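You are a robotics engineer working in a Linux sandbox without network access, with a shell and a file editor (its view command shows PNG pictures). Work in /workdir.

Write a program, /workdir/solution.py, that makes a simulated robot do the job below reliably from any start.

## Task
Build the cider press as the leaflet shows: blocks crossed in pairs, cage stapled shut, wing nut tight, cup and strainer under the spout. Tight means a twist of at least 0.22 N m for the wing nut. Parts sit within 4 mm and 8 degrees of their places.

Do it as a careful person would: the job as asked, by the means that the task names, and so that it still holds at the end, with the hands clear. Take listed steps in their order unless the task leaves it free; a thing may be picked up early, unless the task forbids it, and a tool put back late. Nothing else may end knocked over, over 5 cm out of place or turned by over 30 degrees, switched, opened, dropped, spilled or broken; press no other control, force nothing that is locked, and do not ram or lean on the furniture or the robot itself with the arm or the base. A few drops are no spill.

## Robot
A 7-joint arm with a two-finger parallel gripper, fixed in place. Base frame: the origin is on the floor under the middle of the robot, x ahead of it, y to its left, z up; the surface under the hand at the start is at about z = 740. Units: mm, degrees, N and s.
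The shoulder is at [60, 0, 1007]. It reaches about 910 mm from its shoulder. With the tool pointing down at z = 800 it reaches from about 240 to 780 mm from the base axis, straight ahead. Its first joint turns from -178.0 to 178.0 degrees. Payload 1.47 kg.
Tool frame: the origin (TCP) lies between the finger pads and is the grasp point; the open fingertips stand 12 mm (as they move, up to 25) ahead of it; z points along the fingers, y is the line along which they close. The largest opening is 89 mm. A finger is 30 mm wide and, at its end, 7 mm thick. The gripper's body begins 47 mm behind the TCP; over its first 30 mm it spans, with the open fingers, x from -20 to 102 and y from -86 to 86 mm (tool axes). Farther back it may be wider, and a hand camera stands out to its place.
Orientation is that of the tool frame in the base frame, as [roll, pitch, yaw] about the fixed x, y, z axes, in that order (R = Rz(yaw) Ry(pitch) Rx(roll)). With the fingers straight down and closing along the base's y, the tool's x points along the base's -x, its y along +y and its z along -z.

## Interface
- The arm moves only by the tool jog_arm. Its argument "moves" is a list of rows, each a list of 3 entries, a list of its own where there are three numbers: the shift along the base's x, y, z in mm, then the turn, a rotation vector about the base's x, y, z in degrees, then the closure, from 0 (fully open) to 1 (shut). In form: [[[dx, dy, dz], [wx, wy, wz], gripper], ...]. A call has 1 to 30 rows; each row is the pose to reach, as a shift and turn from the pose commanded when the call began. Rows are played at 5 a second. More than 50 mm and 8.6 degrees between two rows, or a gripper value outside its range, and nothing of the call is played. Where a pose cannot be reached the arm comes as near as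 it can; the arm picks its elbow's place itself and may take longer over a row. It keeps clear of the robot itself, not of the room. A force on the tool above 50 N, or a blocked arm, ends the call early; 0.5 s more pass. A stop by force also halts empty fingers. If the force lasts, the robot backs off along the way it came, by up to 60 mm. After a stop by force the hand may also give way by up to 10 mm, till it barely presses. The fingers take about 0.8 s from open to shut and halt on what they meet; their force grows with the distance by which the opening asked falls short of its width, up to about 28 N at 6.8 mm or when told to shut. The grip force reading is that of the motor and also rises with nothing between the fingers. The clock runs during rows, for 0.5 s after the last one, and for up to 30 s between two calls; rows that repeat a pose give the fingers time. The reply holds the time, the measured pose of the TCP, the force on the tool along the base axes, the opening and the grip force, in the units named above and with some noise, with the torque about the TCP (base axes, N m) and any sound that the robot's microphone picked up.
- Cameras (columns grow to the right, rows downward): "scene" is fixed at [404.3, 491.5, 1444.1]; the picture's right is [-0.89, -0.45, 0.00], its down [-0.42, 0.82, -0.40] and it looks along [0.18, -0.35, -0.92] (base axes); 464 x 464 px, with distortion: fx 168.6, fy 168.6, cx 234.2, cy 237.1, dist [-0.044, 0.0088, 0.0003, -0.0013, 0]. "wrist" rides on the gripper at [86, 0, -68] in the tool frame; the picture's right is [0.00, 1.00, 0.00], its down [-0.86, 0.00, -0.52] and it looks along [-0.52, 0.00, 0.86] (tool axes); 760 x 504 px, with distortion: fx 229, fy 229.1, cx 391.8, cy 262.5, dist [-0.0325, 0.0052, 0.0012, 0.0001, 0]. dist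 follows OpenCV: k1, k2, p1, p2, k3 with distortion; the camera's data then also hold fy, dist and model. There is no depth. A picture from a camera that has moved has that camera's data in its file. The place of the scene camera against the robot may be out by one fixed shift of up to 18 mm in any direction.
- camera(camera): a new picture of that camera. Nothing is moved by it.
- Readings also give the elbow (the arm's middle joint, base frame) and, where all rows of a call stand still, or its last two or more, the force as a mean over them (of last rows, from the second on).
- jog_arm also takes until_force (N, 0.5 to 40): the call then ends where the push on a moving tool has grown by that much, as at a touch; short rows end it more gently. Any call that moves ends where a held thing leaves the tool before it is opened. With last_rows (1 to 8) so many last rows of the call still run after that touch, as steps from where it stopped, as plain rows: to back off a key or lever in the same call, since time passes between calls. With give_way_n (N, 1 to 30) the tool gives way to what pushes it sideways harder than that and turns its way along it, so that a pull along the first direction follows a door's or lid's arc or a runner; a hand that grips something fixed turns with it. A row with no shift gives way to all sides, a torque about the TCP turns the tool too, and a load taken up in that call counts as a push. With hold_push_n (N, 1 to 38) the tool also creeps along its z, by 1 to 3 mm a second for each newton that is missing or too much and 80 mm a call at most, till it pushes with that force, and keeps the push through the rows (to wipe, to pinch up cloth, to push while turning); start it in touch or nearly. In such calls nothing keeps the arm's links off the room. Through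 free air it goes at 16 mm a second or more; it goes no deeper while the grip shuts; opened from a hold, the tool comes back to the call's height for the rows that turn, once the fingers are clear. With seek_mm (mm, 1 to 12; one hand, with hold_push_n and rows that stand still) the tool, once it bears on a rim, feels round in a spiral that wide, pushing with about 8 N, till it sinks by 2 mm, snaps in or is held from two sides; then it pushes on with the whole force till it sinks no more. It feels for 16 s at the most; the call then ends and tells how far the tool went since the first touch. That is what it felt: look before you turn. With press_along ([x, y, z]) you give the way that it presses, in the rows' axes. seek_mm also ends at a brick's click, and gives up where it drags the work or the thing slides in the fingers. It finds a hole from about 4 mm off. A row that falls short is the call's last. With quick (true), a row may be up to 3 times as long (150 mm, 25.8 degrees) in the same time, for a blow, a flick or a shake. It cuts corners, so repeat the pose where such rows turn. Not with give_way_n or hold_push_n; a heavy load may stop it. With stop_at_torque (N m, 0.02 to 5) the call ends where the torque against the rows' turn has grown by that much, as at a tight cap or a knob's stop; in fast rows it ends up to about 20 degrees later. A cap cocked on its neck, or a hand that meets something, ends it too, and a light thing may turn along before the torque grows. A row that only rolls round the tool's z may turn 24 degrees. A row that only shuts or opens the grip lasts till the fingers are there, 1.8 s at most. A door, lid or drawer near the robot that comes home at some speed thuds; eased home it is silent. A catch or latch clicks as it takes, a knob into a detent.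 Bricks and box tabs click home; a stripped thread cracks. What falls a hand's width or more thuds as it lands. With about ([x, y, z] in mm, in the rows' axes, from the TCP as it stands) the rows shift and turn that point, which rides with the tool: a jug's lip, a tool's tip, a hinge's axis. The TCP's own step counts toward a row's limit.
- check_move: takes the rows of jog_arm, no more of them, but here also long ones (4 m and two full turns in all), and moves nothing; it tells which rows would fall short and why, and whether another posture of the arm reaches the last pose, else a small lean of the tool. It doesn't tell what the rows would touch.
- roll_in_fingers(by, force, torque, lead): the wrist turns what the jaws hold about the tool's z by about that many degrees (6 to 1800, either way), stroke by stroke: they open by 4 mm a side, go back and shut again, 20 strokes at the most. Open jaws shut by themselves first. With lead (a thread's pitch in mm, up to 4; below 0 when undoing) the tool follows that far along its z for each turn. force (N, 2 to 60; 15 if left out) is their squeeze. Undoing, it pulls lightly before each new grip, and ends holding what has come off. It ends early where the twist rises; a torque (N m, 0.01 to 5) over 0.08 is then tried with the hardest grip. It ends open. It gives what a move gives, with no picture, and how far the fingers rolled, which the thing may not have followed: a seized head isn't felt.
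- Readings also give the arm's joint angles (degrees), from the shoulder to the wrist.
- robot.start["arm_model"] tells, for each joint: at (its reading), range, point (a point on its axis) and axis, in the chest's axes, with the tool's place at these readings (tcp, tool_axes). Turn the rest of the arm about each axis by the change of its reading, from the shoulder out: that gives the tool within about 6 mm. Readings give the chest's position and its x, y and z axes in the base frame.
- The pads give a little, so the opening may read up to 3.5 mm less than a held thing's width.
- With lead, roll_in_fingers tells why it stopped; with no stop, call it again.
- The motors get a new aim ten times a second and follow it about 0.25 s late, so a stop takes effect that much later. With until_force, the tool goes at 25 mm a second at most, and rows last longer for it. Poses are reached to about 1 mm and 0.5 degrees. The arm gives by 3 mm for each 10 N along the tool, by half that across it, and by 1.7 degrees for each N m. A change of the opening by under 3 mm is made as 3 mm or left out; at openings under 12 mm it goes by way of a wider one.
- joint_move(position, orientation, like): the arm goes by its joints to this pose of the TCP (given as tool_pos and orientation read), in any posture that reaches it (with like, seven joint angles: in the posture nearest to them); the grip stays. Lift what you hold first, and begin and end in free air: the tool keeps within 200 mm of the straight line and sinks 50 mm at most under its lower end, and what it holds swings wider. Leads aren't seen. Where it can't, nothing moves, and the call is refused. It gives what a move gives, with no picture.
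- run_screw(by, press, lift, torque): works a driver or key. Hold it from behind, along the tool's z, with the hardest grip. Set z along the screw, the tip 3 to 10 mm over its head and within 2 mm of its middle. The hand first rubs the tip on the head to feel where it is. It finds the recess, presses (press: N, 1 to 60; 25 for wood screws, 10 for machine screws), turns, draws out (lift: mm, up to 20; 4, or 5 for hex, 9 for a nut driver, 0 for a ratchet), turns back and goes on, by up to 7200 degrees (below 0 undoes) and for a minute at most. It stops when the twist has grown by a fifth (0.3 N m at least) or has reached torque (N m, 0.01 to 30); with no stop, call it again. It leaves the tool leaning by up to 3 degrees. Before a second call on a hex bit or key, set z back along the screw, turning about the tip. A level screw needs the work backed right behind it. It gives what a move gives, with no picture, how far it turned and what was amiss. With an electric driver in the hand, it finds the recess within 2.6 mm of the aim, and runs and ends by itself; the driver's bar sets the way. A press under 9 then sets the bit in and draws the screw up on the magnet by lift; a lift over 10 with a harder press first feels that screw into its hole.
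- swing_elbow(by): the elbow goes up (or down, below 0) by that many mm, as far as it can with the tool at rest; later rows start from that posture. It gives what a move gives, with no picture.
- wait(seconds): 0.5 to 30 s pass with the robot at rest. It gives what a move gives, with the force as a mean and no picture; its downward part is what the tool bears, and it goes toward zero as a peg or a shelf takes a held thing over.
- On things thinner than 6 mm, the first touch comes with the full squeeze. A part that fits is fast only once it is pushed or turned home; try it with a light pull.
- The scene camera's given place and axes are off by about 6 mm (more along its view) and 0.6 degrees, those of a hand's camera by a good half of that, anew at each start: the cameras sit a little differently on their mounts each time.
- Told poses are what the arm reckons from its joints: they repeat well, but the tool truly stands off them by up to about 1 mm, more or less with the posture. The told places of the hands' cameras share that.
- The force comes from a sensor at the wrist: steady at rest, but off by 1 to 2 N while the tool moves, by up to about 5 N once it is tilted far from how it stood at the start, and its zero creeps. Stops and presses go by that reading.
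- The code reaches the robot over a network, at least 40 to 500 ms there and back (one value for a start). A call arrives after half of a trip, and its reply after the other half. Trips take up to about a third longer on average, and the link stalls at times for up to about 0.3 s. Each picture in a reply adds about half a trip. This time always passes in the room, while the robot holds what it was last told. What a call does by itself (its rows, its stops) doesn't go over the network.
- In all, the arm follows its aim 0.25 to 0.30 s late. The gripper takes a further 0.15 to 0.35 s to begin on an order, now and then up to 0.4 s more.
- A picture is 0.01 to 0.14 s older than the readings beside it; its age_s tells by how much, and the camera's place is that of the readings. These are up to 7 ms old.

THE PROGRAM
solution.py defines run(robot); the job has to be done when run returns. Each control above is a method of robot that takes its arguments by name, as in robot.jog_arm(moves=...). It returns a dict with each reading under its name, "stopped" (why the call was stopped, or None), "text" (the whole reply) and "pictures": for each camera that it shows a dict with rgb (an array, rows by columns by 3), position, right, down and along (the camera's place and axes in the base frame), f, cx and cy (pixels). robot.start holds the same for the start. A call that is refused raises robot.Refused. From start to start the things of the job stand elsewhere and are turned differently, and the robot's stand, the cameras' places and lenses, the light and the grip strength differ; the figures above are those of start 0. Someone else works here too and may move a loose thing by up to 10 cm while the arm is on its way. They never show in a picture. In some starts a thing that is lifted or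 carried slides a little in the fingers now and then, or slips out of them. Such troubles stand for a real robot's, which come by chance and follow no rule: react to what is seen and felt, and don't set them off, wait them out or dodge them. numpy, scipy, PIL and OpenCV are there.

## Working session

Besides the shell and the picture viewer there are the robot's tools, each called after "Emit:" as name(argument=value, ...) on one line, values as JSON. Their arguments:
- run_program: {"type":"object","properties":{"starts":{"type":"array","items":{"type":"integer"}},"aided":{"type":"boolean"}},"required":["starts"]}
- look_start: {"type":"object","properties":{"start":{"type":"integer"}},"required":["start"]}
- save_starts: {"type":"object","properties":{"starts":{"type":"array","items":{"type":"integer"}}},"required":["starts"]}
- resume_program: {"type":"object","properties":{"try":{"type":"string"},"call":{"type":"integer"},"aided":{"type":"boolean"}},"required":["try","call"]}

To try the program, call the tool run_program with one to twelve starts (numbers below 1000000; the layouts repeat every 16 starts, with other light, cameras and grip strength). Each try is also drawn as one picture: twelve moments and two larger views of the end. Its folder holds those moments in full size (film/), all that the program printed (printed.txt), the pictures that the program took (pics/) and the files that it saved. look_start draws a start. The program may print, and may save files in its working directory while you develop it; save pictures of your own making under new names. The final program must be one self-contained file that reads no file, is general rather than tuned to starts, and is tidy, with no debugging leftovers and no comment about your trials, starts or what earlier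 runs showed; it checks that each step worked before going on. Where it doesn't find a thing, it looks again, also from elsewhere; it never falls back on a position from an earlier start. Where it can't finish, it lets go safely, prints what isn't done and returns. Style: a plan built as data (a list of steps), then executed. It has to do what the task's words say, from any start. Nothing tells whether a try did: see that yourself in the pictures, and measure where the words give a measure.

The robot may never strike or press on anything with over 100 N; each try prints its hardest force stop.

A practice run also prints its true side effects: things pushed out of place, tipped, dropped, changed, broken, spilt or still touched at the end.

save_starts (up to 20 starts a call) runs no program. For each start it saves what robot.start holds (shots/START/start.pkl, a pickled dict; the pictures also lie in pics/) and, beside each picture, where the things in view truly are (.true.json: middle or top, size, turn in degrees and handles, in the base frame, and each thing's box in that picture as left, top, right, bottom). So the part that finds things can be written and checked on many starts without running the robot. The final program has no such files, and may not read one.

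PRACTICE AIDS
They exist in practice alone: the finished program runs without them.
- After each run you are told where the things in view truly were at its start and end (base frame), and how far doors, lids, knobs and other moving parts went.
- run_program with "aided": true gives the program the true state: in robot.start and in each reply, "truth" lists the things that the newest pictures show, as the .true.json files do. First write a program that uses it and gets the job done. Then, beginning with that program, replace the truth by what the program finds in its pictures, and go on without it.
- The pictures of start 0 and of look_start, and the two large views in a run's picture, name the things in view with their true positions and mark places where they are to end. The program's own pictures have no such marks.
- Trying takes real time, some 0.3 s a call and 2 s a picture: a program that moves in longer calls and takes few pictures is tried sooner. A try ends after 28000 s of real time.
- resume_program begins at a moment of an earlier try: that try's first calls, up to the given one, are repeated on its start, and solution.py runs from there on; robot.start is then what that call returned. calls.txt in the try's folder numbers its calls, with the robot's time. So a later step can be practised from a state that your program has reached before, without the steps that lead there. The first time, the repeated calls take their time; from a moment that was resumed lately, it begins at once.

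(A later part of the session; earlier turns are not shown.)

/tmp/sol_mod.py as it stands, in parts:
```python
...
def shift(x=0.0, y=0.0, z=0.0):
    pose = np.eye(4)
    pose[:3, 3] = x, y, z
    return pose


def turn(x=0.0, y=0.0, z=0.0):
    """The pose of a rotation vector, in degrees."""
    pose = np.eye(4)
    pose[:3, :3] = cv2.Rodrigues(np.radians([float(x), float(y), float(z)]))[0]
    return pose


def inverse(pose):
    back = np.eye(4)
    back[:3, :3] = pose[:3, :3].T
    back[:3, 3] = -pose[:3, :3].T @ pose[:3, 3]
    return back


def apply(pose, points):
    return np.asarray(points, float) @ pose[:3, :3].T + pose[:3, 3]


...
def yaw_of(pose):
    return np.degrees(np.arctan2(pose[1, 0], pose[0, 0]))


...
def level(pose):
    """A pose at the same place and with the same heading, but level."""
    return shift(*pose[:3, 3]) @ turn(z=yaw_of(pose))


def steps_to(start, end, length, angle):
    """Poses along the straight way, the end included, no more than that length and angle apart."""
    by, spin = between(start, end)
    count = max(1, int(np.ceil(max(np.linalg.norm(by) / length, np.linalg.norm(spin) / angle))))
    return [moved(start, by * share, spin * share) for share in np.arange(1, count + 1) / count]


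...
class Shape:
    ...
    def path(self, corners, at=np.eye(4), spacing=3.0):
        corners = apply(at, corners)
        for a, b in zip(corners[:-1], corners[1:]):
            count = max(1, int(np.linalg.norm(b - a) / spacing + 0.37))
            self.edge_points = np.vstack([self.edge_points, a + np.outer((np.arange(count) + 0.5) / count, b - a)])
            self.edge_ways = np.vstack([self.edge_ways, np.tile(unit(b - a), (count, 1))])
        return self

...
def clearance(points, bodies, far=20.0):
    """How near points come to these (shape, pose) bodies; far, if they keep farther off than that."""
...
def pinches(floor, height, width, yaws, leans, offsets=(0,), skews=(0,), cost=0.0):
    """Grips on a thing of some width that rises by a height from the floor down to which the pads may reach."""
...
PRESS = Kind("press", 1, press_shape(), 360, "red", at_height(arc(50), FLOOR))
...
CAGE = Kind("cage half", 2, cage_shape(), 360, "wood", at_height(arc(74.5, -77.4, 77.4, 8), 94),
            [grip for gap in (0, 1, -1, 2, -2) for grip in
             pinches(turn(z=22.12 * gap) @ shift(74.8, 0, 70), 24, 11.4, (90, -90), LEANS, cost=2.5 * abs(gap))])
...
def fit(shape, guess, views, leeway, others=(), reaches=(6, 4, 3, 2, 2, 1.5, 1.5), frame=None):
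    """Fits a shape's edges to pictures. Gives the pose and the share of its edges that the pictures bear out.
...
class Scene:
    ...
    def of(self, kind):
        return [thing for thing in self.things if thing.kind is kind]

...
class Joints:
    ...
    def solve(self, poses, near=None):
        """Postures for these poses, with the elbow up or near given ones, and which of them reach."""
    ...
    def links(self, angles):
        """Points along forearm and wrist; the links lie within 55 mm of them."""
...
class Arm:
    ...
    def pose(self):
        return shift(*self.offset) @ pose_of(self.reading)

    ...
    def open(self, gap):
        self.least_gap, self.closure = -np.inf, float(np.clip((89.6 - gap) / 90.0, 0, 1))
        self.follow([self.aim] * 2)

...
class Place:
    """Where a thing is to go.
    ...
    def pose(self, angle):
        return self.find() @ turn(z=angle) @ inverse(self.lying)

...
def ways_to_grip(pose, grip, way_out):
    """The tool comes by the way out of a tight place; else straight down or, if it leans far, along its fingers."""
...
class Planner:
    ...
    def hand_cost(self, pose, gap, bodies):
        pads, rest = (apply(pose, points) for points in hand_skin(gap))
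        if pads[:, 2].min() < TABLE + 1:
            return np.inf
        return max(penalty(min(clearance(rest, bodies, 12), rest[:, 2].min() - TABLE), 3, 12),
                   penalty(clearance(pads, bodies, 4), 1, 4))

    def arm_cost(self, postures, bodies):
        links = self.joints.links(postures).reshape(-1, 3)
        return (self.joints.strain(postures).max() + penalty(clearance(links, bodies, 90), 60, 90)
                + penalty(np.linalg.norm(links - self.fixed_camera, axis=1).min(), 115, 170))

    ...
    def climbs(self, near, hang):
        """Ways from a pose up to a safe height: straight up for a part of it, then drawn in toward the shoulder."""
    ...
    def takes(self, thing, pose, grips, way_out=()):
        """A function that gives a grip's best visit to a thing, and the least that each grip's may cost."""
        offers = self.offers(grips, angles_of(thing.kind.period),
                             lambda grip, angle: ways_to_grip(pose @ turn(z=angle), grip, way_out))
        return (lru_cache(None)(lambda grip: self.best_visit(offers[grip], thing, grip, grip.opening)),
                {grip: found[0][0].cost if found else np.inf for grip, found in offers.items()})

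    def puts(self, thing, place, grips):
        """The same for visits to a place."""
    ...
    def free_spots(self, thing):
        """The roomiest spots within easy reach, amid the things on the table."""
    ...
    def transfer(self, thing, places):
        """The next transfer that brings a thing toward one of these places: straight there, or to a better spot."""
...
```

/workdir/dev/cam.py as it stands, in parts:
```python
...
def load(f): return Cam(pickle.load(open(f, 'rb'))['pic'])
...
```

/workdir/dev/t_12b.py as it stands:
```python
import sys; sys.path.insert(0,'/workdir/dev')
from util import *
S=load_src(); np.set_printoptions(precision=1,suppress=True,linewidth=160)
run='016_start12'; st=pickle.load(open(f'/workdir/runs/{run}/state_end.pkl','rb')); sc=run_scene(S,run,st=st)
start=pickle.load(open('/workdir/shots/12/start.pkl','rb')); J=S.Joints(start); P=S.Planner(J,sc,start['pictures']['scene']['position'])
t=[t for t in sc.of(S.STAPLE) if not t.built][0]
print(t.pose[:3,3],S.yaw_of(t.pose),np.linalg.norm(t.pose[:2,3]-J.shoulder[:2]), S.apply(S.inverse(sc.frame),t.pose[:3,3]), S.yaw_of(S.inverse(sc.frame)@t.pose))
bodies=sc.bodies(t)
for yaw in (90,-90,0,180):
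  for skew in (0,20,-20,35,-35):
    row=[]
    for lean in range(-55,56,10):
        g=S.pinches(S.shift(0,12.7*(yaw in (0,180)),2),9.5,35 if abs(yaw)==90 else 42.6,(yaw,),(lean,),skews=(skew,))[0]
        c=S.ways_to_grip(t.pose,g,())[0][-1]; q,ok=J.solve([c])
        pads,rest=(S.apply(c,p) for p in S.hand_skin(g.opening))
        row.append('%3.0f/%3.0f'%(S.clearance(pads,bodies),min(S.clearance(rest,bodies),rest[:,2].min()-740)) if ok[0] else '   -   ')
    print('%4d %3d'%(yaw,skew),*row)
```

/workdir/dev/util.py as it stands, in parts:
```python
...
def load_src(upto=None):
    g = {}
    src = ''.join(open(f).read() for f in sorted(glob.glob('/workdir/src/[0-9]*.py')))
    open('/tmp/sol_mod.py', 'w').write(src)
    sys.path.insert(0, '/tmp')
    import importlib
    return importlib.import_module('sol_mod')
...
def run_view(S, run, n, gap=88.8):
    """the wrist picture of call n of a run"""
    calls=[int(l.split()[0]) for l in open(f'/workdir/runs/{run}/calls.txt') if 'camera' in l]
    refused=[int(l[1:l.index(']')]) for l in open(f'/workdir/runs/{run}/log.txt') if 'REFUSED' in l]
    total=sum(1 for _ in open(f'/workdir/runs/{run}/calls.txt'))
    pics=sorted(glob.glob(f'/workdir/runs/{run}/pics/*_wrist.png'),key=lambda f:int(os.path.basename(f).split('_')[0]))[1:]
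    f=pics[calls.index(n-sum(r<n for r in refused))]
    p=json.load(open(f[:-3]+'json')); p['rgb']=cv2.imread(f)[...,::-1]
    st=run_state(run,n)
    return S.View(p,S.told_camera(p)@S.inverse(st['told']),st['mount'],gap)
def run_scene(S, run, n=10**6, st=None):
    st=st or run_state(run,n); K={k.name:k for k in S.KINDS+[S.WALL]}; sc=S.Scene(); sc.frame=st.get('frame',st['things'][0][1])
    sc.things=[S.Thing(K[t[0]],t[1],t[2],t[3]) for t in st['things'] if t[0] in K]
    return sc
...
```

```bash
cd /workdir; python3 - <<'E'
exec(open('dev/t_12b.py').read().split('bodies=sc.bodies(t)')[0])
lean=lambda p: -np.degrees(np.arcsin(p[2,0]))
r=sc.of(S.REST)[0]; print(r.pose[:3,3])
places=[S.Place([r],lambda x=x:S.level(r.pose)@S.shift(x,0,S.REST_TOP)@S.turn(z=90),180,((0,0,23),),14,S.LYING,58) for x in(24,-24)]
take,least=P.takes(t,t.pose,t.kind.grips)
print([('%d/%d/%d w%d'%(S.yaw_of(g.pose),lean(g.pose),g.skew,g.width),round(least[g],1),round(take(g).cost,1)) for g in t.kind.grips if take(g).cost<np.inf or g.width>40])
for p in places:
    put,pl=P.puts(t,p,t.kind.grips); print([('%d/%d/%d'%(S.yaw_of(g.pose),lean(g.pose),g.skew),round(pl[g],1),round(put(g).cost,1)) for g in t.kind.grips if put(g).cost<np.inf and g.pose[2,2]<-.5])
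print(P.free_spots(t)); print(P.transfer(t,places))
g=[g for g in t.kind.grips if g.width>40][3]
for w in S.ways_to_grip(t.pose,g,()):
    q,ok=P.joints.solve(w); print(q,ok,P.arm_cost(q,sc.bodies(t)),[P.hand_cost(p,g.opening,sc.bodies(t)) for p in S.steps_to(w[0],w[1],10,90)])
    for c in P.climbs(w[0],25):
        ps=[p for leg in zip(c,c[1:]) for p in S.steps_to(*leg,45,90)]; qq,ok=P.joints.solve(ps,[q[0]]*len(ps)); print(ok.all(),[round(P.hand_cost(p,g.opening,sc.bodies(t))) if P.hand_cost(p,g.opening,sc.bodies(t))<99 else 'X' for p in ps])
E
```

```text
[627.9 370.  739.8] -120.43667896279133 677.612424132592 [ 73.1 146.8  -0.2] -75.38679533680921
[846.7 113.2 739.1]
[('0/0/0 w42', np.float64(1.1), inf), ('0/12/0 w42', np.float64(0.7), inf), ('0/-12/0 w42', inf, inf), ('180/0/0 w42', np.float64(0.0), inf), ('180/12/0 w42', inf, inf), ('180/-12/0 w42', np.float64(0.0), inf)]
[('90/-45/0', np.float64(0.6), np.float64(2.4)), ('90/-50/0', np.float64(0.2), np.float64(0.7)), ('90/-55/0', np.float64(0.0), np.float64(0.2)), ('90/-48/20', np.float64(0.3), np.float64(1.4)), ('90/-48/-20', np.float64(0.3), np.float64(1.4)), ('90/-56/20', np.float64(0.0), np.float64(0.2)), ('90/-56/-20', np.float64(0.0), np.float64(0.2)), ('-90/54/0', np.float64(0.0), np.float64(0.1)), ('-90/54/0', np.float64(0.1), np.float64(0.4)), ('-90/54/0', np.float64(0.0), np.float64(0.0))]
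[('90/-45/0', np.float64(1.1), np.float64(2.9)), ('90/-50/0', np.float64(0.4), np.float64(1.0)), ('90/-55/0', np.float64(0.1), np.float64(0.1)), ('90/-48/20', np.float64(0.6), np.float64(1.7)), ('90/-48/-20', np.float64(0.6), np.float64(1.7)), ('90/-56/20', np.float64(0.0), np.float64(0.1)), ('90/-56/-20', np.float64(0.0), np.float64(0.1)), ('-90/54/0', np.float64(0.1), np.float64(0.1)), ('-90/54/0', np.float64(0.0), np.float64(0.0)), ('-90/54/0', np.float64(0.1), np.float64(0.1))]
[array([238.1, 488.6, 740. ]), array([150.5, 512.1, 740. ]), array([ 60.2, 590. , 740. ]), array([355.2, 511. , 740. ])]
None
[[ 32.1  53.2  -0.   63.2  -0.   63.6 -27.4]
 [ 32.1  56.9  -0.   64.2  -0.   58.9 -27.4]] [ True  True] inf [0.0, 0.0, 0.0, 0.0, 0.0]
True [0, 0, 2, 1, 0, 0, 0, 0]
True [0, 0, 'X', 'X', 0, 0, 0, 0]
True [0, 0, 0, 0, 0, 0, 0, 0]
True [0, 0, 'X', 'X', 0, 0, 0, 0, 0]
True [0, 2, 'X', 'X', 'X', 2, 0, 0, 0]
True [0, 0, 0, 0, 0, 0, 0, 0, 0, 0]
True [0, 0, 'X', 'X', 'X', 'X', 0, 0, 0, 0, 0]
True [0, 'X', 'X', 'X', 'X', 'X', 0, 0, 0, 0, 0]
True [0, 0, 0, 0, 0, 0, 0, 0, 0, 0, 0, 0]
True [0, 0, 0, 0, 0, 0, 0]
True [0, 0, 'X', 1, 0, 0, 0, 0]
True [0, 0, 0, 0, 0, 0, 0, 0]
```

```bash
cd /workdir; python3 - <<'E'
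exec(open('dev/t_12b.py').read().split('bodies=sc.bodies(t)')[0])
print(sc.frame[:3,3])
for yaw,skew in ((180,0),(180,-20),(180,-35),(0,0),(0,20),(0,35)):
  for lean in (-24,-12,-6,0,6,12,20):
    g=S.pinches(S.shift(0,12.7,2),9.5,42.6,(yaw,),(lean,),skews=(skew,))[0]
    w=S.ways_to_grip(t.pose,g,())[0]; q,ok=P.joints.solve(w)
    if ok.all():
        L=P.joints.links(q)[1]; c=[S.clearance(p[None],sc.bodies(t),99) for p in L]
        print(yaw,skew,lean,np.array(c),'hand',round(P.hand_cost(w[-1],g.opening,sc.bodies(t)),1), 'cam',np.linalg.norm(L-P.fixed_camera,axis=1).min().round())
print(L)
E
```

```text
[627.9 370.  739.8] -120.43667896279133 677.612424132592 [ 73.1 146.8  -0.2] -75.38679533680921
[472.3 318.  740. ]
180 0 -24 [99.  99.  99.  99.  74.9 57.8 38.4 40.1 68.4] hand inf cam 619.0
180 0 -12 [99.  99.  99.  99.  75.8 56.2 58.2 56.  83.8] hand 2.2 cam 625.0
180 0 -6 [99.  99.  99.  99.  78.5 56.7 67.1 66.3 86.9] hand 0.0 cam 629.0
180 0 0 [99.  99.  99.  99.  77.4 59.9 73.9 76.9 89. ] hand 0.0 cam 635.0
180 0 6 [99.  99.  99.  93.3 73.2 72.7 81.2 85.4 93.3] hand 0.0 cam 644.0
180 -20 -24 [99.  99.  99.  99.  76.2 54.6 27.2 22.  68.4] hand inf cam 612.0
180 -20 -12 [99.  99.  99.  99.  74.7 47.2 55.5 46.4 83.8] hand inf cam 620.0
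180 -20 -6 [99.  99.  99.  99.  78.3 53.2 66.1 63.  86.9] hand 1.8 cam 626.0
180 -20 0 [99.  99.  99.  99.  77.4 59.9 73.9 76.9 89. ] hand 0.0 cam 635.0
180 -20 6 [99.  99.  99.  91.4 72.2 78.4 81.9 90.7 94.6] hand 0.0 cam 650.0
180 -35 -24 [99.  99.  99.  99.  77.  56.2 27.3 15.6 62.5] hand inf cam 613.0
180 -35 -12 [99.  99.  99.  99.  74.7 43.3 52.9 41.7 83.8] hand inf cam 617.0
180 -35 -6 [99.  99.  99.  99.  78.4 49.8 66.1 59.1 86.9] hand 2.4 cam 624.0
180 -35 0 [99.  99.  99.  99.  77.4 59.9 73.9 76.9 89. ] hand 0.1 cam 635.0
180 -35 6 [99.  99.  99.  91.4 72.1 81.2 81.9 94.7 99. ] hand 0.0 cam 653.0
0 0 -6 [99.  99.  99.  93.3 73.2 72.8 81.2 85.4 93.2] hand inf cam 644.0
0 0 0 [99.  99.  99.  99.  77.4 59.9 73.9 76.9 89. ] hand inf cam 635.0
0 0 6 [99.  99.  99.  99.  78.5 56.8 67.1 66.4 86.9] hand inf cam 629.0
0 0 12 [99.  99.  99.  99.  75.8 56.2 58.2 56.  83.8] hand inf cam 625.0
0 0 20 [99.  99.  99.  99.  73.6 57.7 44.6 45.9 74.8] hand inf cam 621.0
0 20 -6 [99.  99.  99.  96.6 74.9 65.7 79.7 85.  94.7] hand 1.4 cam 637.0
0 20 0 [99.  99.  99.  99.  77.4 59.9 73.9 76.9 89. ] hand 1.3 cam 635.0
0 20 6 [99.  99.  99.  99.  78.7 63.5 69.1 71.  86.9] hand 1.2 cam 633.0
0 20 12 [99.  99.  99.  99.  77.3 65.6 62.8 65.1 83.7] hand 2.9 cam 632.0
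0 20 20 [99.  99.  99.  99.  79.9 74.9 53.7 61.2 76.8] hand inf cam 632.0
0 35 -12 [99.  99.  99.  90.3 70.9 62.9 76.8 82.4 93.1] hand 1.2 cam 633.0
0 35 -6 [99.  99.  99.  99.  76.2 60.1 78.2 84.3 89.2] hand inf cam 632.0
0 35 0 [99.  99.  99.  99.  77.4 59.9 73.9 76.9 89. ] hand inf cam 635.0
0 35 6 [99.  99.  99.  99.  78.6 68.5 70.9 75.6 88.9] hand inf cam 637.0
0 35 12 [99.  99.  99.  99.  77.8 75.9 66.8 75.7 83.7] hand inf cam 639.0
0 35 20 [99.  99.  99.  99.  86.  87.8 60.1 76.6 84.9] hand inf cam 643.0
[[ 290.7  119.4 1152.6]
 [ 361.5  156.2 1138.2]
 [ 432.4  192.9 1123.8]
 [ 467.   210.9 1092.5]
 [ 501.6  228.8 1061.2]
 [ 536.2  246.8 1029.9]
 [ 570.8  264.7  998.6]
 [ 644.4  293.7  956.9]
 [ 646.   273.3 1013.3]]
```

```bash
cd /workdir; cat > dev/t_end.py <<'E'
import sys; sys.path.insert(0,'/workdir/dev')
from util import *
S=load_src(); np.set_printoptions(precision=1,suppress=True,linewidth=200)
for run in sorted(os.path.basename(d) for d in glob.glob('/workdir/runs/%s_*'%sys.argv[1])):
    sc=run_scene(S,run,st=pickle.load(open(f'/workdir/runs/{run}/state_end.pkl','rb'))); P=S.inverse(sc.things[0].pose)
    o=[]
    for t in sc.of(S.CAGE):
        if t.built: p=P@t.pose; o.append('%s %.1f'%(p[:2,3],(S.yaw_of(p)+90)%180-90))
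    for t in sc.of(S.STAPLE):
        if t.built: o.append(str(S.apply(P@t.pose@S.LYING,(0,0,0))-(0,0,189.3)))
    print(run,sc.things[0].pose[:2,3],*o)
E
python3 dev/t_end.py 016; for s in 21 23; do awk '/STEP cage half 1/{p=1} /STEP staple 1/{p=0} p' runs/016_start$s/log.txt | grep "placed\| take\|lowered" | cut -c1-120| tail -7; done; ls runs/016_start23/film | head -20
```

```text
016_start10 [411.2 140.3] [0.2 0.3] 0.2 [-1.1  0.5] -0.0 [-1.4 90.8  0.6] [ -0.6 -90.7   0.7]
016_start12 [472.3 318.2] [ 0.5 -0.2] 0.2 [-0.3 -1.3] 0.4 [ 0.1 90.3  0.5]
016_start13 [409.9  41. ] [ 0.8 -2.2] 0.4 [-0.1 -3. ] 0.4 [-2.1 87.2  0.4] [  1.3 -94.6   0.2]
016_start14 [410.9 -59.9] [ 0.  -0.4] 0.2
016_start17 [411.1 -59.8] [-1.1 -0.3] 0.3 [-0.   0.7] -0.1 [-0.  90.9  0.4] [ -1.7 -90.4   0.5]
016_start18 [459.8  91. ] [-0.2 -0.3] -0.2 [ 0.6 -1.1] 0.1 [ -0.5 -91.6   0.1] [ 0.2 90.7  0.2]
016_start19 [410.9  40.5] [ 1.2 -0.1] 0.1 [1.  0.6] -0.3 [ 0.4 90.7  1.2] [  0.9 -91.6   1.5]
016_start21 [ 461.4 -210.2] [0.3 2.4] 0.4 [-1.4  1.3] 0.6 [ -0.2 -87.2   0.5] [-2.1 92.7  0.5]
016_start22 [ 459.1 -108.9] [ 0.5 -0.9] 0.4 [-0.4  2.1] -0.1
016_start23 [411.4  40.9] [1.3 2.9] -0.5 [0.7 3.1] 0.5 [ 0.8 90.   0.6] [  0.5 -87.5   1.2]
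016_start24 [458.5 -60.4] [0.3 0.5] -0.1 [-0.6  1. ] 0.2 [ 0.3 92.2  0.8] [ -0.2 -91.2   0.8]
016_start25 [510.5  -8.7] [0.5 0.2] 0.5 [-0.8 -0.6] -0.4
[236]  take cage half [ 669.8 -104.2  738.3] 101 lean 0 -> 0 skew 0 w 11.4 cost 2.9 
[252]   lowered, short by [-0.2 -0.  -0.7] [0.  0.1 0.1] offset [0.6 0.  0.2]
[256]   placed off [0.2 0.2 0.2] [ 0.1 -0.  -0.2]
[258]  take cage half [ 649.  -270.6  740.2] 155 lean 24 -> 24 skew 0 w 11.4 cost 3.5 RELAY
[402]  take cage half [448.4  47.2 740.1] 28 lean -12 -> -12 skew 0 w 11.4 cost 3.1 
[418]   lowered, short by [-0.4 -0.  -0.9] [-0.1 -0.2  0. ] offset [ 0.7 -0.4  0.5]
[422]   placed off [-0.6 -0.1  0.2] [0.  0.1 0.3]
[248]  take cage half [ 450.1 -239.7  740.1] 82 lean 12 -> 12 skew 0 w 11.4 cost 3.0 
[264]   lowered, short by [-0.  -0.  -0.6] [-0.   0.  -0.1] offset [1.2 0.9 1. ]
[268]   placed off [ 0.1 -0.1  0.5] [ 0.  -0.   0.1]
[270]  take cage half [589.3  91.5 739.5] -11 lean -12 -> -12 skew 0 w 11.4 cost 3.2 
[286]   lowered, short by [ 0.1  0.1 -0.6] [-0.1 -0.2 -0.3] offset [1.2 1.1 1. ]
[290]   placed off [-0.2 -0.5  0.3] [-0.  0. -0.]
00_0s.png
01_41s.png
02_118s.png
03_171s.png
04_243s.png
05_338s.png
06_519s.png
07_711s.png
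08_880s.png
09_1032s.png
10_1273s.png
11_1460s.png
```

```bash
cd /workdir; cat > dev/t_drag.py <<'E'
import sys,re; sys.path.insert(0,'/workdir/dev')
from util import *
S=load_src(); np.set_printoptions(precision=1,suppress=True,linewidth=200)
for run in sys.argv[1:]:
    lines=open(f'/workdir/runs/{run}/log.txt').read().split('\n'); num=lambda l:int(l[1:l.index(']')])
    n0=[num(l) for l in lines if 'STEP staple 1' in l][0]; n1=[num(l) for l in lines if 'STEP washer' in l][0]
    sc=run_scene(S,run,n0); press=sc.things[0]; halves=sc.of(S.CAGE); print(run)
    for l in lines:
        if l.startswith('[') and n0-10<num(l)<n1 and (' held ' in l or ' locate ' in l):
            v=run_view(S,run,num(l),36 if 'held' in l else 45)
            if np.linalg.norm(v.tool[:2,3]-press.pose[:2,3])>150: continue
            pp,s=S.fit(S.PRESS.shape,press.pose,[v],(2,2,1,.05,.05,.2),sc.bodies(press)); o=[]
            for h in halves:
                p,s2=S.fit(S.CAGE.shape,h.pose,[v],(3,3,.7,.3,.3,3),sc.bodies(h)); h.pose=p; o.append('%s %.2f'%((S.inverse(press.pose)@p)[:3,3]-(0,0,103.3),s2))
            T=S.inverse(press.pose)@v.tool
            print(l[:75].ljust(75),'tool',T[:3,3],'cam',T[:2,0].round(),'press',(S.inverse(press.pose)@pp)[:3,3],*o)
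E
python3 dev/t_drag.py 016_start13 016_start23 016_start24 | sed 's/  */ /g'
```

```text
016_start13
[355] held cage half [0.2 1.2 0. ] [ 0.8 -0.4 1. ] tool [ 90.4 57.2 412.1] cam [-0. 1.] press [-1.3 -0.1 0. ] [-1.6 -0. 0.8] 0.76 [-1. -1.6 0.3] 0.35
[358] held cage half [0.1 1.1 0. ] [ 0.9 -0.5 1.1] tool [ 79.3 -5.6 312.6] cam [-0. 1.] press [-0.1 0.2 -0.6] [-0.3 0.2 1.2] 0.74 [ 2. -3.5 0.3] 0.37
[363] locate cage half [-0.2 0.7 0.1] [-0.1 -0.1 0.2] sup 0.74 tool [ 70.5 -5.3 312.1] cam [-0. 1.] press [-0. 0. -0.] [-0.3 0. 1.4] 0.81 [ 0.3 -1.4 0.3] 0.47
[399] held staple [-0.3 0.3 -0.4] [-0.2 0.7 -0.1] tool [ 0.5 96.7 365.2] cam [-0. 1.] press [-0.6 -0.5 0.3] [-1.1 -0.4 1.4] 0.69 [-1.4 -1.1 0.3] 0.64
[402] held staple [-0.3 0.4 -0.4] [-0.2 0.3 -0.5] tool [ -0.8 97.4 254.5] cam [-0. 1.] press [-0.2 -0.2 0.2] [-0.5 0.1 1.4] 0.82 [-1.2 -0.9 0.7] 0.81
[407] locate staple [-2. -0.3 0. ] [-0. -0. -0.6] sup 0.80 tool [ -1.6 96. 254. ] cam [0. 1.] press [-0.4 -0.2 0. ] [-0.5 0. 1.3] 0.75 [-1.4 -1.1 0.6] 0.73
[465] held staple [-0.7 0. -0.7] [ 0.3 1.8 -0.4] tool [-10.8 -43.8 364.4] cam [0. 1.] press [ 0.7 -0.6 -0.1] [ 0.9 -0.5 1.1] 0.76 [-0.3 -1. 0.6] 0.82
[468] held staple [-0.8 -0.5 -0.7] [ 0. -0.1 0.3] tool [ -0.7 -96.2 253.6] cam [0. 1.] press [ 2. -0.3 0.1] [ 2. -0.2 0.9] 0.86 [ 0.7 -0.8 0.5] 0.85
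[473] locate staple [-0.8 -0.1 -0. ] [0. 0. 1.6] sup 0.77 tool [ 1.4 -97.4 253.8] cam [0. 1.] press [ 1.7 -0.3 0.1] [ 1.7 -0.5 0.7] 0.84 [ 0.8 -1.3 0.2] 0.81
[487] held pressure plate [0.2 0.6 0. ] [-0.4 0.5 0. ] tool [ -0.3 -0.1 345.1] cam [1. 0.] press [ 0.7 -1. 0.1] [ 0.7 -1.1 1. ] 0.41 [-0.4 -1.8 0.5] 0.76
[489] held pressure plate [0.2 0.6 0.1] [-0.4 0.3 0. ] tool [ -0.5 0.7 293.6] cam [ 1. -0.] press [ 0.7 -0.8 0.2] [ 1. -0.8 1.1] 0.47 [-0.5 -1.6 1. ] 0.75
[494] locate pressure plate [-0.4 0.1 0.1] [ 0.1 0. -0. ] sup 0.80 tool [ 0.5 -1.3 295. ] cam [1. 0.] press [ 0.6 -0.8 0.3] [ 0.6 -0.8 1. ] 0.71 [-0.7 -1.7 1.2] 0.77
016_start23
[281] held cage half [-0.9 0.3 -0.1] [ 0.7 -0.2 1.3] tool [ 80.4 8.5 409.9] cam [-0. 1.] press [-0.1 -0.2 -0.2] [-0.4 -3.6 0.3] 0.31 [-0.1 0.1 0.8] 0.59
[284] held cage half [-0.7 0.4 -0.1] [ 0.8 -0. 1.3] tool [ 78.6 -1.2 310.8] cam [-0. 1.] press [-0. 0.4 0.1] [ 0.5 -4.4 0.4] 0.40 [0.2 0.5 0.9] 0.71
[289] locate cage half [ 0. -0.5 0.2] [ 0. 0. -0.3] sup 0.77 tool [ 71.7 -2.1 310.4] cam [-0. 1.] press [-0. -0. -0.] [ 0.2 -0.4 0.6] 0.70 [0.3 0.2 0.9] 0.80
[325] held staple [ 0.5 -0.1 0.2] [-0.1 0.9 0.5] tool [ -0. 97.1 364.6] cam [-0. 1.] press [-0.3 -0.7 0.3] [ 0.5 -1.2 0.5] 0.64 [-0.2 -0.4 0.8] 0.62
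[328] held staple [0.4 0.1 0.2] [ 0.3 0.8 -0.3] tool [ -0.2 97.3 254.4] cam [-0. 1.] press [-0.1 -0.1 -0.3] [ 0.4 -0.6 0.4] 0.81 [0.1 0.3 0.9] 0.84
[333] locate staple [-0.5 -0.2 -0.1] [-0. 0. -1.] sup 0.86 tool [ -0.1 96.8 254.6] cam [0. 1.] press [-0.2 -0.3 -0. ] [ 0.3 -0.7 0.6] 0.71 [ 0. -0.1 1. ] 0.72
[393] held staple [ 0.4 -0.3 0.4] [ 0.7 -1.2 -0.1] tool [-21.8 4.1 367.1] cam [0. 1.] press [-0.1 -0.2 -0.5] [ 0.4 -0.7 0.4] 0.60 [ 0. -0.4 0.8] 0.51
[396] held staple [0.4 0.1 0.3] [-0.2 -0.3 -0.1] tool [ 0.4 -100.5 257.2] cam [0. 1.] press [ 0.5 -0. -0. ] [ 1. -0.5 0.5] 0.71 [ 0.8 -0.2 0.8] 0.77
[401] locate staple [ 1.2 0.2 -0.1] [ 0. -0. 0.1] sup 0.72 tool [ 1.4 -100.3 257.5] cam [0. 1.] press [ 0.6 -0.3 -0.2] [ 1.2 -0.7 0.2] 0.73 [ 1. -0.3 0.6] 0.75
[401] locate staple [-0.3 -0.1 -2.8] [0.1 3. 0.3] sup 0.96 tool [ 1.4 -100.3 257.5] cam [0. 1.] press [ 0.6 -0.3 -0.2] [ 1.2 -0.7 0.1] 0.73 [ 1. -0.3 0.5] 0.75
[405] held staple [-0.9 -0.3 4. ] [-0.2 21. 0.4] SLID tool [ 0.1 -99. 255.6] cam [0. 1.] press [ 0.4 -0.1 -0. ] [ 0.8 -0.7 0.4] 0.75 [ 0.6 -0.3 0.8] 0.79
[409] held staple [0.3 0.1 0.4] [ 0.3 -0.3 -0.2] tool [ 0.8 -88. 261.1] cam [0. 1.] press [ 0.5 -0. 0.2] [ 0.8 -0.5 0.6] 0.84 [ 0.8 -0.1 0.9] 0.88
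[413] held staple [-0.9 0.2 -4.2] [ -0.1 -20.8 -0.1] SLID tool [ 1. -89.1 261.1] cam [0. 1.] press [0.5 0. 0.4] [0.9 3.3 0.6] 0.83 [0.7 3.6 1. ] 0.88
[418] locate staple [1.4 0.5 0. ] [ 0. -0. 0.9] sup 0.81 tool [ 1.1 -95.6 257.4] cam [0. 1.] press [ 0.5 -0.2 -0.1] [1.1 2.9 0.4] 0.71 [0.5 3.2 0.8] 0.75
[432] held pressure plate [-0.1 0.1 -0.5] [-0.2 0.5 -0. ] tool [ 0.1 0. 344.3] cam [ 1. -0.] press [ 0.3 -0.6 0. ] [0.9 2.5 0.5] 0.73 [1.1 2.9 1. ] 0.40
[434] held pressure plate [-0.2 0.1 -0.4] [-0.2 0.4 -0. ] tool [ -0.2 0.2 293.2] cam [ 1. -0.] press [ 0. -0.4 0.1] [0.6 2.7 0.8] 0.74 [1.3 3.4 0.9] 0.46
[439] locate pressure plate [-0.2 -0.3 0.1] [0.1 0. 0. ] sup 0.79 tool [ 0.5 -1. 293.8] cam [1. 0.] press [ 0. -0.1 -0.2] [0.4 3.1 0.9] 0.73 [0.3 3.2 0.8] 0.65
016_start24
[261] held cage half [-0.2 0.6 -0.2] [ 0.3 -0.2 -1.1] tool [ 79.7 4. 410.2] cam [-0. 1.] press [-0.2 -0.2 0.1] [-0.1 -0.2 0.4] 0.39 [-1.4 0.9 0.5] 0.22
[264] held cage half [-0.2 0.5 -0.1] [ 0.3 -0.1 -1.1] tool [ 79.2 3.3 311. ] cam [0. 1.] press [-0.1 0.1 0.1] [ 0.2 -0.1 0.5] 0.53 [-3. 2.4 0.5] 0.24
[269] locate cage half [ 0.2 -0.4 0.3] [-0.1 -0.1 0. ] sup 0.75 tool [ 72.3 2.7 310.5] cam [0. 1.] press [-0. 0. -0.1] [ 0.3 -0.2 0.4] 0.80 [0. 1.1 0.5] 0.77
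[327] held staple [-0.4 0. -0.3] [ 0.2 0.7 -0.2] tool [ -1.2 87.6 367.2] cam [-0. 1.] press [ 0.3 -0.2 -0.2] [0.7 0.1 0.6] 0.79 [0.5 0.8 0.3] 0.78
[330] held staple [-0.2 0. -0.2] [ 0.1 -0.2 -0.2] tool [ -0. 101.2 256. ] cam [-0. 1.] press [ 0.3 -0.3 -0.3] [0.5 0.1 0.7] 0.85 [0.5 0.5 0.4] 0.86
[335] locate staple [ 0.5 0.2 -0.1] [-0. 0. -0.3] sup 0.95 tool [ 0.3 100. 256.2] cam [-0. 1.] press [-0. -0.4 -0.6] [ 0.2 -0.1 0.5] 0.77 [-0. 0.5 0.3] 0.77
[393] held staple [0.1 0. 0.1] [ 0.1 0.4 -0. ] tool [ 0.2 -93.7 368.3] cam [-0. 1.] press [-0.3 -0.4 0.1] [ 0.1 -0.1 0.8] 0.88 [-0.6 0.6 0.6] 0.87
[396] held staple [ 0.1 -0.2 0.1] [ 0.4 0.5 -0.1] tool [ -0.2 -93.6 257.4] cam [-0. 1.] press [-0.7 -0.1 0. ] [-0.2 0.1 0.8] 0.89 [-1.1 0.8 0.7] 0.86
[401] locate staple [-1.3 -0.1 -0.1] [ 0. 0. -0.3] sup 0.68 tool [ -1. -93.8 256.8] cam [-0. 1.] press [-0.5 -0.1 0.1] [0.1 0.1 1. ] 0.82 [-0.9 0.6 0.9] 0.78
[401] locate staple [-1.6 -0.1 -1.4] [-0.1 -0. -0.5] sup 0.81 tool [ -1. -93.8 256.8] cam [-0. 1.] press [-0.5 -0.1 0.1] [0.1 0.1 1. ] 0.82 [-0.9 0.6 0.9] 0.78
[415] held pressure plate [-0.2 -0.1 -0.1] [-0.4 0.4 -0. ] tool [ 0.6 0.8 345.1] cam [1. 0.] press [ 0.2 -0.1 -0.3] [1.5 0.2 1.1] 0.39 [0. 0.9 0.7] 0.77
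[417] held pressure plate [-0.3 -0.2 -0. ] [-0.5 0.4 -0. ] tool [ 0.5 -0. 294.2] cam [ 1. -0.] press [-0.1 -0.1 -0.1] [1.3 0.1 1. ] 0.50 [-0.1 1. 0.7] 0.75
[422] locate pressure plate [ 0. -0.8 -0.1] [0. 0. 0.] sup 0.80 tool [ -0.1 -1.2 293.2] cam [1. 0.] press [ 0.2 -0. -0.4] [1.2 0.2 0.7] 0.68 [0.1 1.1 0.4] 0.75
```

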